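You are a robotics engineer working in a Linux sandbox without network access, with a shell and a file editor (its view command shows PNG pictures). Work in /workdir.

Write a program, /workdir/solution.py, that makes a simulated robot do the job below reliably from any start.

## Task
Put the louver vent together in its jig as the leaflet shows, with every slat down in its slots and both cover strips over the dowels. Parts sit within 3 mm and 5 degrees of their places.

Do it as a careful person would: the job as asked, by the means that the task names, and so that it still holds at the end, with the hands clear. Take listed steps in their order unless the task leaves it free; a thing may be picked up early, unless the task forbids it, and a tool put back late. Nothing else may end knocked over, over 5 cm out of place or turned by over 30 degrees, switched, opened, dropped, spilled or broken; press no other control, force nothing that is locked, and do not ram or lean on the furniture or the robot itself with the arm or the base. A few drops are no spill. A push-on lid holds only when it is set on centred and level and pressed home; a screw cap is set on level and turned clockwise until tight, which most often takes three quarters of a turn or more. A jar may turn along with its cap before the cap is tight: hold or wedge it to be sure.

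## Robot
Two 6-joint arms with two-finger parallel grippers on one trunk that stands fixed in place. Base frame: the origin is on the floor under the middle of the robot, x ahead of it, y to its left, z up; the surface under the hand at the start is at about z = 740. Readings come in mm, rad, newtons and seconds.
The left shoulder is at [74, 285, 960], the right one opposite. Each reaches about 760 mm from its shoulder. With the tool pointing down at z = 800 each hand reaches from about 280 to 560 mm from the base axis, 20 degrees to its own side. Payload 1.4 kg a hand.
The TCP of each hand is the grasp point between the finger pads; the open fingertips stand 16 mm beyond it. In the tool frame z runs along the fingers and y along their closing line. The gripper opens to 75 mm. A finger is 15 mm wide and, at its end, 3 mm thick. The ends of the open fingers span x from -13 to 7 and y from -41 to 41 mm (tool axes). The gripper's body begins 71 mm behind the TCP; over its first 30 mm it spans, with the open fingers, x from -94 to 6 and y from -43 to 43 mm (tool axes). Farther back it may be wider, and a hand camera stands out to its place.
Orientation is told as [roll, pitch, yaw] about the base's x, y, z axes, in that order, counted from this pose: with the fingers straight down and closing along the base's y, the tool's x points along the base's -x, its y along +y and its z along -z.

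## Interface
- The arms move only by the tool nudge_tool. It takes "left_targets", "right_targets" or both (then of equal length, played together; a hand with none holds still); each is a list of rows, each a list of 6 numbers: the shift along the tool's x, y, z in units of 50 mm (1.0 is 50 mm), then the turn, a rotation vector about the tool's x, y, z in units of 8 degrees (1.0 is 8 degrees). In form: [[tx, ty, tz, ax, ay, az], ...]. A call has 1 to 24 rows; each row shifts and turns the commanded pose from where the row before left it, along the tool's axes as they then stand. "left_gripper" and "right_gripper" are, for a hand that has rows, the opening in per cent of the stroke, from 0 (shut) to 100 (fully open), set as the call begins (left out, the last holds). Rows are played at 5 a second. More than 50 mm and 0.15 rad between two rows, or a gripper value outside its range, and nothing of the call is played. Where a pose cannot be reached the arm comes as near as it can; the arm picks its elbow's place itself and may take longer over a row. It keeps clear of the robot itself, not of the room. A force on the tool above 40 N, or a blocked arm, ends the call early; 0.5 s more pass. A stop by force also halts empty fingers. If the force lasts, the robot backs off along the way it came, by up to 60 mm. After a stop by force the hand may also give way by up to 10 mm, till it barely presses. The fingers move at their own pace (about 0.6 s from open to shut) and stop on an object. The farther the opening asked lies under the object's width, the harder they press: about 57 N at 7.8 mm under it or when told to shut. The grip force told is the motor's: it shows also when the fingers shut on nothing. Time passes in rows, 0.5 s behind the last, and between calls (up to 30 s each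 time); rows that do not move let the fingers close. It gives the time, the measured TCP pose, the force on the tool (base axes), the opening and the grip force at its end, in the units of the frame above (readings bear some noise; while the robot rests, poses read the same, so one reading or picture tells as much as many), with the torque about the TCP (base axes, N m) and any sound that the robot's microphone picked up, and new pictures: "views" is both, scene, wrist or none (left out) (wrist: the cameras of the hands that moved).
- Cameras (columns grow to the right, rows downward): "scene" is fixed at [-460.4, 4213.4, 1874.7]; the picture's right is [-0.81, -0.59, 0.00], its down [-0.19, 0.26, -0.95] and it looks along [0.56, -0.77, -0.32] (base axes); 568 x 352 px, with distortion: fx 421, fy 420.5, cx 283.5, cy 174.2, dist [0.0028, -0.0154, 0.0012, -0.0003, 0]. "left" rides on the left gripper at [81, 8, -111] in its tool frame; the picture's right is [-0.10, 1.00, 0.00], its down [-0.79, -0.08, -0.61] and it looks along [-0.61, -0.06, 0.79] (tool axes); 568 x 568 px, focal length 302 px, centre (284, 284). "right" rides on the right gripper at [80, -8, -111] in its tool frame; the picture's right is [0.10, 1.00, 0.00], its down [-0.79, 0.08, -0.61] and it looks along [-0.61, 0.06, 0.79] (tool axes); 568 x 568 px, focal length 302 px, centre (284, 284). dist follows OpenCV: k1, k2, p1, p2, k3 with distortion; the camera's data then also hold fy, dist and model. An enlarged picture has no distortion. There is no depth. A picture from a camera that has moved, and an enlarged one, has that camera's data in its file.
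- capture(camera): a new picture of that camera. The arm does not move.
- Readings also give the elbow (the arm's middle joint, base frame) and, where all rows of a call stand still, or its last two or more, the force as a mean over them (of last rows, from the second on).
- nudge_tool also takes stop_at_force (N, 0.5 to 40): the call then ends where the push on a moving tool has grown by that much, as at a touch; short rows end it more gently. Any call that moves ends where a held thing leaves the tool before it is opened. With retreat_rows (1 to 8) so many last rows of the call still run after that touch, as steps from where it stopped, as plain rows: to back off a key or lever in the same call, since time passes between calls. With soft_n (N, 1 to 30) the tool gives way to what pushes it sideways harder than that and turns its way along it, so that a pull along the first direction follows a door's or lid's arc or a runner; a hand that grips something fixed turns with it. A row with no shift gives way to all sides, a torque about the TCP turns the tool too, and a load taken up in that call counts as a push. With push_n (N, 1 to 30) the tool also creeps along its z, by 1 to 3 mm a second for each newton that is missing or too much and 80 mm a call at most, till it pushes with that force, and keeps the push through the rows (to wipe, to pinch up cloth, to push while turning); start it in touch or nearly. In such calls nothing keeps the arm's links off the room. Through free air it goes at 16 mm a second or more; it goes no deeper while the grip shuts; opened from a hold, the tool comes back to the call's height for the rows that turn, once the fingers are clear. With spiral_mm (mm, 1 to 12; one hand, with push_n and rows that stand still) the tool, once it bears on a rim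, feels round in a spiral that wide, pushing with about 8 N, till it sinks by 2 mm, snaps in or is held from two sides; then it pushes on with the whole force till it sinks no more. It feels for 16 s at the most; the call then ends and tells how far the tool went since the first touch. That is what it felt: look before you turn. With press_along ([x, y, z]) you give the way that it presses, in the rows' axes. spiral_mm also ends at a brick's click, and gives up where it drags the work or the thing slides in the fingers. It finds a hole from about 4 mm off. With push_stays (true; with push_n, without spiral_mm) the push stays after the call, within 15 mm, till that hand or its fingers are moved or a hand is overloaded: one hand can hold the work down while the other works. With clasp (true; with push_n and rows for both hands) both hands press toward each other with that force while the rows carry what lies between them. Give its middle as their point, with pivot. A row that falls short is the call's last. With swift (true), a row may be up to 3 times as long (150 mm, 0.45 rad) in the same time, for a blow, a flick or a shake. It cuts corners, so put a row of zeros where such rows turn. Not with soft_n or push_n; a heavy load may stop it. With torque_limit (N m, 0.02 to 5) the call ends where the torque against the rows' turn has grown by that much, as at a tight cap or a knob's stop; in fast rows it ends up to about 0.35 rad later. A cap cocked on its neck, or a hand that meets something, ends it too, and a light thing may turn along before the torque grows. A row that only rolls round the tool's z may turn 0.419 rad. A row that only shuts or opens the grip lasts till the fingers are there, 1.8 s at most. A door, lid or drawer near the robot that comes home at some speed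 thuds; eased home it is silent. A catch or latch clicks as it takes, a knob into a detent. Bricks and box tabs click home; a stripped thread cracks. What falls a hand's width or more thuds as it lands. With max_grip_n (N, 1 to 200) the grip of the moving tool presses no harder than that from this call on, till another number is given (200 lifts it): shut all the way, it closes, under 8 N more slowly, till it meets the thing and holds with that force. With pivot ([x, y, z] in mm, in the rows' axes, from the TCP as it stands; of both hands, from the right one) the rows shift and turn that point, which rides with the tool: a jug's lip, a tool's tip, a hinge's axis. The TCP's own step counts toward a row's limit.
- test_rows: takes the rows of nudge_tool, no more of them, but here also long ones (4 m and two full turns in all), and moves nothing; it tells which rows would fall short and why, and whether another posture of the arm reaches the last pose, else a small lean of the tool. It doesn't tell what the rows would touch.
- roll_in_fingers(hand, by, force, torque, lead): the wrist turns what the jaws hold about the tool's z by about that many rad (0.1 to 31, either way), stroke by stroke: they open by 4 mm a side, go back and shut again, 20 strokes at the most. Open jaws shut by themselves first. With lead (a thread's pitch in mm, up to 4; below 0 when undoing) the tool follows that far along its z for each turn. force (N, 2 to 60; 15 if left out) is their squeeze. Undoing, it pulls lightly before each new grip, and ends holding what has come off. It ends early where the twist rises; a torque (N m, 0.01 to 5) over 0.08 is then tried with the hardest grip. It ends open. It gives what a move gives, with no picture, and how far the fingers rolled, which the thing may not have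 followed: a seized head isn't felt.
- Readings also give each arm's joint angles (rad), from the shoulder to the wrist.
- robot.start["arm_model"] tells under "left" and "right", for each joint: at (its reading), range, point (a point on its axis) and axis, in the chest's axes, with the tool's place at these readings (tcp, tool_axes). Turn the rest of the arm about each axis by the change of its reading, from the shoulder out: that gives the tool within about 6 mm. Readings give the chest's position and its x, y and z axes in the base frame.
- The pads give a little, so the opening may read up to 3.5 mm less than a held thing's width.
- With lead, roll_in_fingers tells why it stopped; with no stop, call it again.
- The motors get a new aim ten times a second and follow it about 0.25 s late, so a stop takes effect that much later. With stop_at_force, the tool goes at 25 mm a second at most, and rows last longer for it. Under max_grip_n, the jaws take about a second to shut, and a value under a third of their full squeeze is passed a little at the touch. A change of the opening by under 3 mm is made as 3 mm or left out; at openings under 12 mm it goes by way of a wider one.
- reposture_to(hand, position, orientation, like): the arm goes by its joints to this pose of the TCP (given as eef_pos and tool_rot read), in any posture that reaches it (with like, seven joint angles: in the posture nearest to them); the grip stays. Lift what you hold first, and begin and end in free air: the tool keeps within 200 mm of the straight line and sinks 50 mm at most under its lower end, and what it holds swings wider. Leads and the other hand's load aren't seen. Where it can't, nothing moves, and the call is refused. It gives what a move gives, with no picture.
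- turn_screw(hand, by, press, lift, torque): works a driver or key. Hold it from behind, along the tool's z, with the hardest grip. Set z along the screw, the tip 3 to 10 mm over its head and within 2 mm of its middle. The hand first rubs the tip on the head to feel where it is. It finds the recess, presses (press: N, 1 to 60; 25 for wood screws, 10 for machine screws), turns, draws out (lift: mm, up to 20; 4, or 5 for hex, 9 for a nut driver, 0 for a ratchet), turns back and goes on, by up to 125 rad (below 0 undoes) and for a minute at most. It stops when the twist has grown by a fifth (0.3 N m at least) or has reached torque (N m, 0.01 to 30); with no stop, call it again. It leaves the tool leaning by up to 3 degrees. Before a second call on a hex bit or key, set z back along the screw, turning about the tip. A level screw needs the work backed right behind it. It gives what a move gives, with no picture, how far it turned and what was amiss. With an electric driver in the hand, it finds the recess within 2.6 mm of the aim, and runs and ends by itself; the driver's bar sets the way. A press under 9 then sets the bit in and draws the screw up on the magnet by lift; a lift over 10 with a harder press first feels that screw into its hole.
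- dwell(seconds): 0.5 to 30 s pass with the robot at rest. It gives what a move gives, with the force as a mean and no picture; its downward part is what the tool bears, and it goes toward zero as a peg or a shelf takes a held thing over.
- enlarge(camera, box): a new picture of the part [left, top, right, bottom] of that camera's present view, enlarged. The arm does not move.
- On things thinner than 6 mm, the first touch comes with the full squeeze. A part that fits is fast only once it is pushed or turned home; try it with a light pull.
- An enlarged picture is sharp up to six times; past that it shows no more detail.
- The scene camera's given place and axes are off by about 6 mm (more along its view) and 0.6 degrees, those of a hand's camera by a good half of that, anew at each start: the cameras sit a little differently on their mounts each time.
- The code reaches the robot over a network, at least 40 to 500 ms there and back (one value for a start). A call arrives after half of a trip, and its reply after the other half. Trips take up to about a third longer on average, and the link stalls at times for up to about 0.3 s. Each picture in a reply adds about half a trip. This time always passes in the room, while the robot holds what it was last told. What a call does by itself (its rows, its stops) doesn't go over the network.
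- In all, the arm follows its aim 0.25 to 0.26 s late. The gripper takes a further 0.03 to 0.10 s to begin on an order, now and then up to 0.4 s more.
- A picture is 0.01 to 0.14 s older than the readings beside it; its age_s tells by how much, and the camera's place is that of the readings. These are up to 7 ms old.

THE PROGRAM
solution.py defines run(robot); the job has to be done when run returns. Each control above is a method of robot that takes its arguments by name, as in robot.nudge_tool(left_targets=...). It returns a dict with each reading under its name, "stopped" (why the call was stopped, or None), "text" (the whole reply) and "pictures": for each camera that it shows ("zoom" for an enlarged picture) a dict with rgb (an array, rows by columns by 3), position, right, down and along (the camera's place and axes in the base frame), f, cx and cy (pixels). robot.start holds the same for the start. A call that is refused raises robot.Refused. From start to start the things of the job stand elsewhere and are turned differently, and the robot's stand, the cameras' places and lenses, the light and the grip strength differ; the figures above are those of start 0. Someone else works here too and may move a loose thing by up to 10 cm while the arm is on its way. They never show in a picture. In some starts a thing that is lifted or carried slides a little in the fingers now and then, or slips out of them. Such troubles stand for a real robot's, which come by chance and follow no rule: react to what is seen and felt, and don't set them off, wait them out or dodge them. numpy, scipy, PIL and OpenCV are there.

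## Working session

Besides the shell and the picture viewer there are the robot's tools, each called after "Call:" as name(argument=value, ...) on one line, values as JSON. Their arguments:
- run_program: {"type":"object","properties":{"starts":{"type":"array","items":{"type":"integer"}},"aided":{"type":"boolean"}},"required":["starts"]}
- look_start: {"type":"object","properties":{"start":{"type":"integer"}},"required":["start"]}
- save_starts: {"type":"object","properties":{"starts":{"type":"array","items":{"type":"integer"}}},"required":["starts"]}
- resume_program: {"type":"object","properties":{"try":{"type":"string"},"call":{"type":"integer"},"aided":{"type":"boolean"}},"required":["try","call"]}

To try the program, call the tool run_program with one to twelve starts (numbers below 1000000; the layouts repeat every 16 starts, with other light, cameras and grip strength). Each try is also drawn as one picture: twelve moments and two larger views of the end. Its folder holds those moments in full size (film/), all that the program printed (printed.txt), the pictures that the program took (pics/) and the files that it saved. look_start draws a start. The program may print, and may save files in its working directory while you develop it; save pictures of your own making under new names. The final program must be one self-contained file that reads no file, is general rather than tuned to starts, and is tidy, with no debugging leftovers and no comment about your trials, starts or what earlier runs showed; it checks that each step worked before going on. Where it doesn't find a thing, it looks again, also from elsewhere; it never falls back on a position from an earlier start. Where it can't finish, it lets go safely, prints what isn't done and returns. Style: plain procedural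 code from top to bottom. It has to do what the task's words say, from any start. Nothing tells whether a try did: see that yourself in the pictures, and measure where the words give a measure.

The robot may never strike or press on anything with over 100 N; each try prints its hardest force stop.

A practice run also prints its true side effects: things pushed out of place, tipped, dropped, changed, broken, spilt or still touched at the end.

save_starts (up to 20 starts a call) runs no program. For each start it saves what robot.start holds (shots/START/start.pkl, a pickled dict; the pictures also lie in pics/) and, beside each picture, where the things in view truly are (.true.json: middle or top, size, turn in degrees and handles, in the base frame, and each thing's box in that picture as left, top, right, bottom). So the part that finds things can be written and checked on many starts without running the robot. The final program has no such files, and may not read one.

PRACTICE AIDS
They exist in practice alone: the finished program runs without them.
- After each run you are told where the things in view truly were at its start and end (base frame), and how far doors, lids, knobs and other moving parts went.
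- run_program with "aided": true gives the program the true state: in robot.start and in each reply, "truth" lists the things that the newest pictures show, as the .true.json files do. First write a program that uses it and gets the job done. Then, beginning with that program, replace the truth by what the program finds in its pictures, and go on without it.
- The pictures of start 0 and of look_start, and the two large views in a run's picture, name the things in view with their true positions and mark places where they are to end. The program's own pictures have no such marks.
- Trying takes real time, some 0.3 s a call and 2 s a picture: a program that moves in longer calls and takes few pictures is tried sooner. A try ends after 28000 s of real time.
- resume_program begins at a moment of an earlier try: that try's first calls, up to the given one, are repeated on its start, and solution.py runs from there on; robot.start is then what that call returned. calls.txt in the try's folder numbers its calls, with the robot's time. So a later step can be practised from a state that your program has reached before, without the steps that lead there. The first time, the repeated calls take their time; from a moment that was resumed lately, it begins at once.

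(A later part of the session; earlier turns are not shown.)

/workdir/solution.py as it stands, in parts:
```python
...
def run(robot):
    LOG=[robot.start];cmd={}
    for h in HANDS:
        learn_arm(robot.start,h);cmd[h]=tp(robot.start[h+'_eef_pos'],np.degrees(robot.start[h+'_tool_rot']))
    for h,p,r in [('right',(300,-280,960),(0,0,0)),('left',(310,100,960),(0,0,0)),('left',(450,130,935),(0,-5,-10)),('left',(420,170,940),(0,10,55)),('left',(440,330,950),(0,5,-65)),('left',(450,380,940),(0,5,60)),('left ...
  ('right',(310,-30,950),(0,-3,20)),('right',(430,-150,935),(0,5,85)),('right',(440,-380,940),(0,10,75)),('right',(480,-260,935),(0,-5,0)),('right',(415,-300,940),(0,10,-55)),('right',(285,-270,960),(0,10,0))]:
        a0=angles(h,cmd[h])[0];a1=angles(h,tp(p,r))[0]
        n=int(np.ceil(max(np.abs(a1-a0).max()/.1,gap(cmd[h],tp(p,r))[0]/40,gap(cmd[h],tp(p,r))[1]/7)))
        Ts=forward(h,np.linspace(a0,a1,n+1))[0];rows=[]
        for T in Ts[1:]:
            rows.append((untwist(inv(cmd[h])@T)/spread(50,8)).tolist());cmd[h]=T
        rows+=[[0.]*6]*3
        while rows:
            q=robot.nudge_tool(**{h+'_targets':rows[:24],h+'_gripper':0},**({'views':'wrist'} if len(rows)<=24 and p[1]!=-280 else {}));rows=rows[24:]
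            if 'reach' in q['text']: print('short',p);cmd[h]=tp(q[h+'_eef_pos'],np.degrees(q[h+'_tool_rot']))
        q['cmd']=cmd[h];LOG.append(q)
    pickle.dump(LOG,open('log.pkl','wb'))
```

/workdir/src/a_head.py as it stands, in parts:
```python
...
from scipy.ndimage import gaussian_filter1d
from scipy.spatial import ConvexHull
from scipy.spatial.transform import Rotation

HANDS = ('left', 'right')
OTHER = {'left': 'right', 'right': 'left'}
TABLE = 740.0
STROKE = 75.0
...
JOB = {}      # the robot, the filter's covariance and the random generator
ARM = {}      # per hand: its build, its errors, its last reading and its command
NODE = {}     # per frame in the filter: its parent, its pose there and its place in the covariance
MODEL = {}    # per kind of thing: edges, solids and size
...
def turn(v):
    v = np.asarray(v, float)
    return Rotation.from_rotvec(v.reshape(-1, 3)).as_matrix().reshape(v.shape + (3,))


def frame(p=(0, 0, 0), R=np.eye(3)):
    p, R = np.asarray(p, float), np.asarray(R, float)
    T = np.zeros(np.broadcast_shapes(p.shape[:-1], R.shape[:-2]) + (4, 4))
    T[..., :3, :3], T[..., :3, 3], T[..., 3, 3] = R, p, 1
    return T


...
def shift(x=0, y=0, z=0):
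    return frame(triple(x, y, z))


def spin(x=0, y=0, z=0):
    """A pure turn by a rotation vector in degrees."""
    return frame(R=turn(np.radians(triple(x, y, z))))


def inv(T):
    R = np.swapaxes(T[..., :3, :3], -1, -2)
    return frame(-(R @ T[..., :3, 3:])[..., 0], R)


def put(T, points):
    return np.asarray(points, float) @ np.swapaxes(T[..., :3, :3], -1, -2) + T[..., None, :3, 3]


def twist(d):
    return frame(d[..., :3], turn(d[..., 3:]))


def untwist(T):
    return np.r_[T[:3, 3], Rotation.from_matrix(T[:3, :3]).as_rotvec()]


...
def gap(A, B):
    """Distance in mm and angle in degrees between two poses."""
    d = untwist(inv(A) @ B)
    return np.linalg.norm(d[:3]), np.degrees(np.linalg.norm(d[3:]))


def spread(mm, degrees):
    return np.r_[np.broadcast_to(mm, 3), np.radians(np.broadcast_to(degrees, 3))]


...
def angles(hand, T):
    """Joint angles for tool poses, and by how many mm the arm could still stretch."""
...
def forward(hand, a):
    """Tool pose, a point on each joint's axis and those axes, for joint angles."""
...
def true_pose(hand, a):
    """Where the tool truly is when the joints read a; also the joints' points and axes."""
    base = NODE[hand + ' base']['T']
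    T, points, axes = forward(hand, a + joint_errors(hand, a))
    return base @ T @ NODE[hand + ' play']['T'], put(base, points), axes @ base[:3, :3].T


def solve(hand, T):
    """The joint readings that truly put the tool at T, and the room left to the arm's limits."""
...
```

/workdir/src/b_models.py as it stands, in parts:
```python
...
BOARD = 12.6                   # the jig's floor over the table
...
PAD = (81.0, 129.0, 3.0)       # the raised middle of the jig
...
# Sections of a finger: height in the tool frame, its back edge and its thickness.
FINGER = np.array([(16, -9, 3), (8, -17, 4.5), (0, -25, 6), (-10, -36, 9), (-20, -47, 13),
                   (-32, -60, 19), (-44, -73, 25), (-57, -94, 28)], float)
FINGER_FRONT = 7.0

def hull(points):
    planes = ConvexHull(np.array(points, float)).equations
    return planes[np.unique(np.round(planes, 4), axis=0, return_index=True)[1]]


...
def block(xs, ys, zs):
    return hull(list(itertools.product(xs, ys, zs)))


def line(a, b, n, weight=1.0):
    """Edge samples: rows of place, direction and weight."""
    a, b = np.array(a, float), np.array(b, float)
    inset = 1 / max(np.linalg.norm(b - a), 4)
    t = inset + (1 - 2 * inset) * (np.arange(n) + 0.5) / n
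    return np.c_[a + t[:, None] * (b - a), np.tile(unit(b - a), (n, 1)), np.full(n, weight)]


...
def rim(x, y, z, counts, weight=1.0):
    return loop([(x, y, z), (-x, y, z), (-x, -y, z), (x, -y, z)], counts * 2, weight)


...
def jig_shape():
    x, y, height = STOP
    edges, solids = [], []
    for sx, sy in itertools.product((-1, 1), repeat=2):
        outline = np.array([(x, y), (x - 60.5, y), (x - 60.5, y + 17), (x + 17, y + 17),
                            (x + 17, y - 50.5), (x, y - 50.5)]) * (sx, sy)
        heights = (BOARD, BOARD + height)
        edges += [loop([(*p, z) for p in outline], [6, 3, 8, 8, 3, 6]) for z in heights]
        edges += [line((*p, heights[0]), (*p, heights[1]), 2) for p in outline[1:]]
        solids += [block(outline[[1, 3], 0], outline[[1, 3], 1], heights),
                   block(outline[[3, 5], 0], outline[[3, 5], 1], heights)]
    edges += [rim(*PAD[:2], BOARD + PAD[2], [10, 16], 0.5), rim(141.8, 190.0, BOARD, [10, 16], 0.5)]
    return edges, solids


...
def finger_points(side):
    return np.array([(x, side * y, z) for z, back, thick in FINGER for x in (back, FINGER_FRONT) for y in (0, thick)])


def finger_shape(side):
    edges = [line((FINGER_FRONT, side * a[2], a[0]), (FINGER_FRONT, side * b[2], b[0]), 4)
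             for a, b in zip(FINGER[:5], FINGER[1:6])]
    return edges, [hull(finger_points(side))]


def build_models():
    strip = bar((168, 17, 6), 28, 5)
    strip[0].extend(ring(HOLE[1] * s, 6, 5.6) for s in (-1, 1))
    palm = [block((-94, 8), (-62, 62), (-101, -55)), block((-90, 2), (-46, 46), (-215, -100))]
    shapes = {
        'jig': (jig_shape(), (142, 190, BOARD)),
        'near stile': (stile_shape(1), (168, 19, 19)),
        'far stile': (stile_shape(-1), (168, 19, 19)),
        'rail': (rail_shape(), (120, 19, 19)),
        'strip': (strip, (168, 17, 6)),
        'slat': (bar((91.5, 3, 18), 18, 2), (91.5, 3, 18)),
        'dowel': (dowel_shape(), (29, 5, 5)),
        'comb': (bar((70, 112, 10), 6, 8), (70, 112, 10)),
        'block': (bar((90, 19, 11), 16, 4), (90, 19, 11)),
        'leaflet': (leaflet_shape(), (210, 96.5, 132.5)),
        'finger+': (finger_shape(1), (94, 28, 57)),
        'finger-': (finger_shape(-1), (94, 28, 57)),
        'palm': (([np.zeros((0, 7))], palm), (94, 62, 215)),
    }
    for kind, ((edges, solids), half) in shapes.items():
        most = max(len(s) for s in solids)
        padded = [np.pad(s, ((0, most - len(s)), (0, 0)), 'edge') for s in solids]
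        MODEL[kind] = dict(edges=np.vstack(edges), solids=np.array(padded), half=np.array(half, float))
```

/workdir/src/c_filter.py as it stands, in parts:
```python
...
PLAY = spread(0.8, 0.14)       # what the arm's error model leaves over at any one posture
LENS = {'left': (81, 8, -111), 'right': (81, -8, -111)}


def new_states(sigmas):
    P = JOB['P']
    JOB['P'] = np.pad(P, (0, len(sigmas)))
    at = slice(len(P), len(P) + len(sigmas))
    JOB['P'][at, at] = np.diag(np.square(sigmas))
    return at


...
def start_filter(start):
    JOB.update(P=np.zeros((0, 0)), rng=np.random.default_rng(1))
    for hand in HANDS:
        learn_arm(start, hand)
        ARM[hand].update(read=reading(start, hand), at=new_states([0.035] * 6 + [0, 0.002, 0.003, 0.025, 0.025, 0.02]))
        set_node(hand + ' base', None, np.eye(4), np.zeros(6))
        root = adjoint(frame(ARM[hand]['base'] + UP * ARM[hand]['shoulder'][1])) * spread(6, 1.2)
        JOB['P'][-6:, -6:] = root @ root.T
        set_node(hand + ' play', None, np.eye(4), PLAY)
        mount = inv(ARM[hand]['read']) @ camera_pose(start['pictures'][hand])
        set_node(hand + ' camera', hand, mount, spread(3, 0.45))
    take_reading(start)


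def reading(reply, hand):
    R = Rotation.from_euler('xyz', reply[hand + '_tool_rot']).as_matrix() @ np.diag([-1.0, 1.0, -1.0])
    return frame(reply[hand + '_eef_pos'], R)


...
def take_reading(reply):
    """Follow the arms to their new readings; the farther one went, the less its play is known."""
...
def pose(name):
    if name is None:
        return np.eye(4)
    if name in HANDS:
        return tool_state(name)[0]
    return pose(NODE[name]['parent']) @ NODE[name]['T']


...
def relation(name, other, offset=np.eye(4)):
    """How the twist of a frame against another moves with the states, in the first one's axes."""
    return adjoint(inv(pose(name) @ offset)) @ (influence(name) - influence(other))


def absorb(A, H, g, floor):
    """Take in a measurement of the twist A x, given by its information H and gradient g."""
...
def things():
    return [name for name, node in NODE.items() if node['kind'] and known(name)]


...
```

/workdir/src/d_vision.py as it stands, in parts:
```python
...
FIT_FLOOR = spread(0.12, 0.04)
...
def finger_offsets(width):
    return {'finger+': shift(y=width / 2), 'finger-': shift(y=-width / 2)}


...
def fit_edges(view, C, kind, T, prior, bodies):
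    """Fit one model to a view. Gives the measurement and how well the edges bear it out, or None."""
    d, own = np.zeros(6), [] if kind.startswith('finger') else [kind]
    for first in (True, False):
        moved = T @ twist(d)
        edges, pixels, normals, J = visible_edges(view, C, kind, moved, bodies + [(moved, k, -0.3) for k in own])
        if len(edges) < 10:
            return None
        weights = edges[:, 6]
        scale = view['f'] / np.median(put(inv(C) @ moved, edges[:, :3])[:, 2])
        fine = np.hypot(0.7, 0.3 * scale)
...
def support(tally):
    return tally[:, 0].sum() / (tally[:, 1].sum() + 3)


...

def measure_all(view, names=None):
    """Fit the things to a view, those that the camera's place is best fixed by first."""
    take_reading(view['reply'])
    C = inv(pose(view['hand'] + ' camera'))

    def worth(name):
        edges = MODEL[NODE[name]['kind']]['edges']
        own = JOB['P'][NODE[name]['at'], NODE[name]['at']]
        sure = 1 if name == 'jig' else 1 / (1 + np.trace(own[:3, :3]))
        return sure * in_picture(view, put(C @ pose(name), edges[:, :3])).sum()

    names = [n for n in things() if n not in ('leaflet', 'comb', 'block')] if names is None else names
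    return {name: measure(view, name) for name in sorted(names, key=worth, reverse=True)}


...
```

```bash
cd /workdir; python3 - <<'E'
import re
s=open('src/b_models.py').read()
s=s.replace('''FINGER = np.array([(16, -9, 3), (8, -17, 4.5), (0, -25, 6), (-10, -36, 9), (-20, -47, 13),
                   (-32, -60, 19), (-44, -73, 25), (-57, -94, 28)], float)
''','''FINGER = np.array([(16, -8.4, 1.6), (6, -17.5, 3.3), (0, -21.6, 4.4), (-10.7, -28.2, 6.3), (-26, -38, 12.6),
                   (-36, -55, 20), (-45, -73, 25), (-57, -94, 28)])
''')
s=s.replace('''    edges += [rim(*PAD[:2], BOARD + PAD[2], [10, 16], 0.5), rim(141.8, 190.0, BOARD, [10, 16], 0.5)]
''','''    for x, y, z in ((*PAD[:2], BOARD + PAD[2]), (141.8, 190.0, BOARD)):
        edges.append(rim(x, y, z, [10, 16], 0.5))
        solids.append(block((-x, x), (-y, y), (0, z - 0.5)))
''')
a=s.index('def finger_shape');b=s.index('def build_models')
s=s[:a]+'''def finger_shape(side):
    """Its edges are those that the hand's own camera sees against the room when it is open."""
    outer = [(FINGER_FRONT, side * thick, z) for z, back, thick in FINGER[:5]]
    inner = [(back, 0, z) for z, back, thick in FINGER[:5]]
    edges = [line(row[k], row[k + 1], 4) for row in (outer, inner) for k in range(4)]
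    edges.append(line((FINGER_FRONT, -side, 16), (FINGER_FRONT, 2.6 * side, 16), 2))
    points = finger_points(side)
    return edges, [hull(points[:16]), hull(points[12:])]


'''+s[b:]
s=s.replace('''    palm = [block((-94, 8), (-62, 62), (-101, -55)), block((-90, 2), (-46, 46), (-215, -100))]
''','''    palm = [block((-94, 8), (-62, 62), (-101, -55)), block((-90, 2), (-46, 46), (-215, -100)),
            block((0, 102), (-24, 24), (-138, -102))]
    trunk = [block((-200, 122), (-545, 545), (700, 846))]
''')
s=s.replace('''        'palm': (([np.zeros((0, 7))], palm), (94, 62, 215)),
''','''        'palm': (([np.zeros((0, 7))], palm), (102, 62, 215)),
        'trunk': (([np.zeros((0, 7))], trunk), (122, 545, 846)),
''')
open('src/b_models.py','w').write(s)
s=open('src/c_filter.py').read()
s=s.replace("LENS = {'left': (81, 8, -111), 'right': (81, -8, -111)}\n","")
s=s.replace("        ARM[hand].update(read=reading(start, hand), at=new_states([0.035] * 6 + [0, 0.002, 0.003, 0.025, 0.025, 0.02]))\n",
"        ARM[hand].update(read=reading(start, hand), command=reading(start, hand), bias=np.zeros(6),\n                         at=new_states([0.035] * 6 + [0, 0.002, 0.003, 0.025, 0.025, 0.02]))\n")
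open('src/c_filter.py','w').write(s)
s=open('src/d_vision.py').read()
s=s.replace("d, own = np.zeros(6), [] if kind.startswith('finger') else [kind]","d, own = np.zeros(6), [] if kind == 'fingers' else [kind]")
s=s.replace('''def measure_all(view, names=None):''','''def measure_fingers(view):
    """Fit the open fingers to their own camera's picture, which tells how it sits on its mount."""
    take_reading(view['reply'])
    hand, camera = view['hand'], view['hand'] + ' camera'
    both = [MODEL[kind]['edges'] + np.r_[T[:3, 3], 0, 0, 0, 0] for kind, T in finger_offsets(ARM[hand]['width']).items()]
    MODEL['fingers'] = dict(edges=np.vstack(both))
    A = relation(hand, camera)
    fit = fit_edges(view, pose(camera), 'fingers', pose(hand), A @ JOB['P'] @ A.T + np.diag(FIT_FLOOR ** 2), [])
    if fit and support(fit['tally']) > 0.55:
        absorb(A, fit['H'], fit['g'], spread(0.3, 1.0))


def measure_all(view, names=None):''')
open('src/d_vision.py','w').write(s)
E
cat > src/e_motion.py <<'E'


# ---------------------------------------------------------------- keeping clear
# An arm is a set of balls, rows of centre and radius, and what it holds is a set of points.

PALM_BALLS = np.array([(x, y, -78, 34) for x in (-68, -44, -20) for y in (-30, 30)]
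                      + [(-44, 0, -120, 52), (25, 0, -122, 24), (58, 0, -122, 24), (86, 0, -120, 28)], float)
JOINT_MM = np.array([450, 400, 300, 200, 170, 130])    # about how far each joint moves the hand per rad


def finger_balls(width):
    rows = []
    for z in (14.5, 10, 5, -1, -8, -16, -25, -35, -46):
        back, thick = (np.interp(-z, -FINGER[:, 0], FINGER[:, k]) for k in (1, 2))
        r = max(thick, 3) / 2
        rows += [(x, side * (width / 2 + r), z, r) for x in np.linspace(back + r, FINGER_FRONT - r, 4) for side in (-1, 1)]
    return np.array(rows)


def balls(hand, a, width, load=None):
    """The arm's balls in the room at the joint readings a; load is a kind and its pose in the hand."""
    T, points, axes = true_pose(hand, a)
    own = [finger_balls(width), PALM_BALLS]
    if load:
        edges = MODEL[load[0]]['edges']
        own.append(np.pad(put(load[1], edges[::len(edges) // 90 + 1, :3]), ((0, 0), (0, 1))))
    own = np.vstack(own)
    shoulder, elbow, bend, wrist = (points[..., k, :] for k in (1, 2, 3, 4))
    links = [p + t * (q - p) for p, q in ((shoulder, elbow), (elbow, bend)) for t in np.linspace(0, 1, 5)]
    links += [wrist + t * axes[..., 4, :] for t in (-45, 0, 45)]
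    centres = np.concatenate([np.stack(links, -2), put(T, own[:, :3])], -2)
    radii = np.broadcast_to(np.r_[np.full(len(links), 48.0), own[:, 3]], centres.shape[:-1])
    return np.concatenate([centres, radii[..., None]], -1)


def load_of(hand):
    name = ARM[hand]['holds']
    return (NODE[name]['kind'], NODE[name]['T']) if name else None


def present_balls(hand, loaded=True):
    return balls(hand, ARM[hand]['angles'], ARM[hand]['width'], load_of(hand) if loaded else None)


def obstacles(but=()):
    names = [n for n in things() if n not in but and NODE[n]['parent'] not in HANDS]
    return [(pose(n), NODE[n]['kind']) for n in names] + [(np.eye(4), 'trunk')]


def clearance(arm, bodies, others=None):
    """The least distance of each set of balls from the table, the bodies and the other balls."""
    flat = arm.reshape(-1, 4)
    least = flat[:, 2] - TABLE
    for T, kind in bodies:
        model = MODEL[kind]
        local = (flat[:, :3] - T[:3, 3]) @ T[:3, :3]
        x, y, z = (np.abs(local) - model['half']).T
        near = np.flatnonzero(np.maximum(np.maximum(x, y), z) - flat[:, 3] < 45)
        planes = model['solids'].transpose(1, 0, 2)
        outside = (planes[..., :3] @ local[near].T + planes[..., 3:]).max(0).min(0)
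        least[near] = np.minimum(least[near], outside + (model['spare'] if 'spare' in model else 0))
    if others is not None:
        near = np.flatnonzero((np.abs(flat[:, :3] - others[:, :3].mean(0)) < np.ptp(others[:, :3], axis=0) + 140).all(1))
        least[near] = np.minimum(least[near], (cdist(flat[near, :3], others[:, :3]) - others[:, 3]).min(1))
    return (least - flat[:, 3]).reshape(arm.shape[:-1]).min(-1)


def find_path(hand, goal, width, margin=20):
    """Joint readings to pass through on a free way to the goal, or None."""
    start, rng = ARM[hand]['angles'], JOB['rng']
    bodies, others, load = obstacles(), present_balls(OTHER[hand]), load_of(hand)

    def spare(a):
        """Near the two ends of the way the arm may be as close to things as it is there."""
        from_ends = np.linalg.norm((a[:, None] - (start, goal)) * JOINT_MM, axis=2)
        need = np.minimum((at_ends - 1.5 + from_ends / 6).min(1), margin)
        return clearance(balls(hand, a, width, load), bodies, others) - need

    at_ends = clearance(balls(hand, np.array([start, goal]), width, load), bodies, others)
    nodes = np.array([start, goal])
    for wide in (0, 0.4, 1, 2, 3):
        count = 120 * bool(wide)
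        T = true_pose(hand, start + np.clip(rng.uniform(-0.4, 1.4, (count, 1)), 0, 1) * (goal - start))[0]
        T[:, :3, 3] += rng.normal((0, 0, 50), 45, (count, 3)) * (wide, wide, min(wide, 1))
        a, room = solve(hand, T @ spin(*rng.normal(0, (6, 6, 15), (count, 3)).T * wide))
        a = a[room > 0]
        nodes = np.vstack([nodes, a[spare(a) > 0]]) if len(a) else nodes
        height = np.maximum(true_pose(hand, nodes)[0][:, 2, 3] - TABLE - 100, 0)
        costs = (cdist(nodes * JOINT_MM, nodes * JOINT_MM) + 30) * (1 + (height + height[:, None]) / 400)
        sure = np.zeros(costs.shape, bool)
        for _ in range(80):
            before = dijkstra(costs, indices=1, return_predecessors=True)[1]
            way = [0]
            while way[-1] not in (1, -9999):
                way.append(before[way[-1]])
            if way[-1] != 1:
                break
            for i, j in zip(way, way[1:]):
                steps = int(np.linalg.norm((nodes[i] - nodes[j]) * JOINT_MM) / 18) + 3
                if not sure[i, j] and spare(np.linspace(nodes[i], nodes[j], steps)).min() < 0:
                    costs[i, j] = costs[j, i] = 0
                    break
                sure[i, j] = True
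            else:
                return nodes[way]
    return None


# ---------------------------------------------------------------- moving
# The joints are soft and stick. A wobble that dies away leaves them in the middle of their
# friction, and what then remains between command and reading is kept as the arm's bias.

class Setback(Exception):
    """A step did not work out; the part is looked at and planned for afresh."""


WOBBLE = np.array([(1, 1, 1, 1, -1, 1), (-1, -1, 1, -1, -1, -1), (1, -1, -1, 1, 1, 1), (-1, 1, -1, -1, 1, -1)]) / 3 ** 0.5


def command_for(hand, a):
    T, bias = forward(hand, a)[0], ARM[hand]['bias']
    return frame(T[..., :3, 3] + bias[:3], turn(bias[3:]) @ T[..., :3, :3])


def play(hand, commands, width=None, **options):
    """Send poses to an arm, each drawn back to within its reach. False if it did not get through."""
    arm = ARM[hand]
    a = np.clip(angles(hand, np.array(commands))[0], np.maximum(arm['low'] + 0.02, [-9, -9, 0.12, -9, -9, -9]), arm['high'] - 0.02)
    commands = forward(hand, a)[0]
    if width is not None:
        options[hand + '_gripper'] = float(np.clip(100 * width / STROKE, 0, 100))
    while len(commands):
        rows = []
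        while len(commands) and len(rows) < 24:
            row = untwist(inv(arm['command']) @ commands[0]) / spread(50, 8)
            size = max(np.linalg.norm(row[:3]), np.linalg.norm(row[3:]), 0.98) / 0.98
            rows.append((row / size).tolist())
            arm['command'] = arm['command'] @ twist(row / size * spread(50, 8))
            commands = commands[int(size == 1):]
        reply = JOB['robot'].nudge_tool(**{hand + '_targets': rows}, **options)
        take_reading(reply)
        if reply['stopped'] or 'out of reach' in reply['text']:
            arm['command'] = arm['read']
            return False
    return True


def between(A, B, mm):
    """Poses along the straight way from A to B, at most mm apart at a hand's length from the tool."""
    far, degrees = gap(A, B)
    count = int(max(far, 3 * degrees) / mm) + 1
    return A @ twist(untwist(inv(A) @ B) * np.arange(1, count + 1)[:, None] / count)


def wobble(command, mm, count=13):
    sizes = np.linspace(1, 0, count)[:, None] ** 1.5
    return command @ twist(WOBBLE[np.arange(count) % 4] * sizes * spread(mm, mm * np.array([0.08, 0.08, 0.2])))


def glide(hand, poses, mm=10, width=None, shake=0):
    """Take the tool straight through these true poses by mm a row, and end with a wobble."""
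    commands = [ARM[hand]['command']]
    for T in poses:
        commands.extend(between(commands[-1], command_for(hand, solve(hand, T)[0]), mm))
    commands.extend(wobble(commands[-1], shake) if shake else commands[-1:])
    if not play(hand, commands[1:], width):
        raise Setback('the arm was stopped')


def settle(hand, T, shake=5, mm=10):
    """Bring the tool to rest at a true pose in free air."""
    arm = ARM[hand]
    for _ in range(4):
        glide(hand, [T], mm, shake=shake)
        turned = Rotation.from_matrix(arm['command'][:3, :3] @ arm['read'][:3, :3].T).as_rotvec()
        arm['bias'] = np.r_[(arm['command'] - arm['read'])[:3, 3], turned]
        far, degrees = gap(pose(hand), T)
        if far < 0.8 and degrees < 0.3:
            break


def set_grip(hand, width):
    play(hand, [ARM[hand]['command']] * 5, width)


def park_pose(hand):
    return shift(290, 340 if hand == 'left' else -340, 965) @ spin(y=185)


def go(hand, T, width=None, first=True):
    """Take the tool through free air to a true pose. An empty arm that is in the way makes room."""
    arm, other = ARM[hand], OTHER[hand]
    goal, room = solve(hand, T)
    widest = max(arm['width'], width or 0)
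    crowded = clearance(balls(hand, goal, widest, load_of(hand)), [], present_balls(other)) < 30
    can_park = first and not ARM[other]['holds'] and gap(pose(other), park_pose(other))[0] > 30
    way = None if room < -4 or crowded and can_park else find_path(hand, goal, widest)
    if way is None and can_park:
        go(other, park_pose(other), first=False)
        return go(hand, T, width, False)
    if way is None:
        raise Setback('there is no free way')
    along = np.r_[0, np.cumsum(np.linalg.norm(np.diff(way, axis=0) * JOINT_MM, axis=1) + 1e-6)]
    count = int(along[-1] / (20 if arm['holds'] else 28)) + 4
    pace = np.minimum(np.minimum(np.arange(count), np.arange(count)[::-1]) + 1, 4)
    marks = np.cumsum(pace) / pace.sum() * along[-1]
    a = np.array([np.interp(marks, along, column) for column in way.T]).T
    if not play(hand, command_for(hand, np.vstack([a, a[-1:], a[-1:]])), width):
        raise Setback('the arm was stopped')
E
python3 - <<'E'
s=open('/workdir/src/a_head.py').read()
s=s.replace("from scipy.spatial import ConvexHull\n","from scipy.sparse.csgraph import dijkstra\nfrom scipy.spatial import ConvexHull\nfrom scipy.spatial.distance import cdist\n")
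open('/workdir/src/a_head.py','w').write(s)
s=open('/workdir/src/e_motion.py').read()
s=s.replace("outside + (model['spare'] if 'spare' in model else 0))","outside)")
open('/workdir/src/e_motion.py','w').write(s)
E
python3 - <<'E'
import pickle,glob,collections,re
c=collections.Counter()
for f in glob.glob('/workdir/runs/*/log.pkl'):
    try:L=pickle.load(open(f,'rb'))
    except: continue
    for r in L:
        if isinstance(r,dict) and 'text' in r:
            for l in r['text'].split('\n'):
                if not re.match(r'(time_s|left|right|chest)',l): c[re.sub(r'[-\d.]+','#',l)[:260]]+=1
for k,v in c.most_common(8):print(v,k)
E
```

```text
22 # times; it has an f, cx and cy of its own
15 head pan, tilt: [#, #]
2 taken
```

```bash
cd /workdir; grep -rh -i "reach" runs/*/printed.txt runs/*/calls.txt | cut -c1-420 | sort | uniq | head -5; python3 - <<'E'
import pickle,glob,collections,re
c=collections.Counter()
for f in glob.glob('/workdir/runs/*/*.pkl'):
    try:L=pickle.load(open(f,'rb'))
    except: continue
    for r in L:
        if isinstance(r,(tuple,list)): r=[x for x in r if isinstance(x,dict)];r=r[-1] if r else None
        if isinstance(r,dict) and 'text' in r:
            for l in r['text'].split('\n'):
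                if not re.match(r'(time_s|left_|right_|chest)',l): c[re.sub(r'[-\d.]+','#',l)[:300]]+=1
for k,v in c.most_common(12):print(v,k)
E
head -12 runs/008_start8/calls.txt | cut -c1-200
```

```text
{'stopped': None, 'text': 'right hand would fall short: row 1 (row 1: the arm is stretched; short by 105.0 mm and 0.0 rad; no clear posture reaches the last pose from here)', 'right hand would fall short': 'row 1 (row 1: the arm is stretched; short by 105.0 mm and 0.0 rad; no clear posture reaches the last pose from here)', 'truth': [{'name': 'slotted stile', 'centre': [470.0, 347.0, 759.0], 'size': [336.0, 38.0, 38.
{'stopped': None, 'text': 'right hand would fall short: row 1 (row 1: the arm is stretched; short by 106.0 mm and 0.0 rad; no clear posture reaches the last pose from here)', 'right hand would fall short': 'row 1 (row 1: the arm is stretched; short by 106.0 mm and 0.0 rad; no clear posture reaches the last pose from here)', 'truth': [{'name': 'slotted stile', 'centre': [470.0, 347.0, 759.0], 'size': [336.0, 38.0, 38.
{'stopped': None, 'text': 'right hand would fall short: row 1 (row 1: the arm is stretched; short by 107.0 mm and 0.0 rad; no clear posture reaches the last pose from here)', 'right hand would fall short': 'row 1 (row 1: the arm is stretched; short by 107.0 mm and 0.0 rad; no clear posture reaches the last pose from here)', 'truth': [{'name': 'slotted stile', 'centre': [399.0, 347.0, 759.0], 'size': [336.0, 38.0, 38.
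251 left joints allow a turn about the tool's z of: [#, #]
213 right joints allow a turn about the tool's z of: [#, #]
41 right hand out of reach, approached as far as the arm can: row # (row #: joint # at its end (# is at the shoulder); short by # mm and # rad)
37 left hand out of reach, approached as far as the arm can: row # (row #: joint # at its end (# is at the shoulder); short by # mm and # rad)
22 # times; it has an f, cx and cy of its own
15 head pan, tilt: [#, #]
2 taken
1 right hand out of reach, approached as far as the arm can: row # (row #: the arm can't take that pose from this posture; short by # mm and # rad)
1 2.0 s nudge_tool
2 4.2 s nudge_tool
3 7.2 s nudge_tool
4 11.0 s nudge_tool
5 17.1 s nudge_tool
6 18.5 s nudge_tool
7 24.1 s nudge_tool
8 27.8 s nudge_tool
9 30.4 s nudge_tool
10 33.8 s nudge_tool
11 38.6 s nudge_tool
12 41.7 s nudge_tool
```

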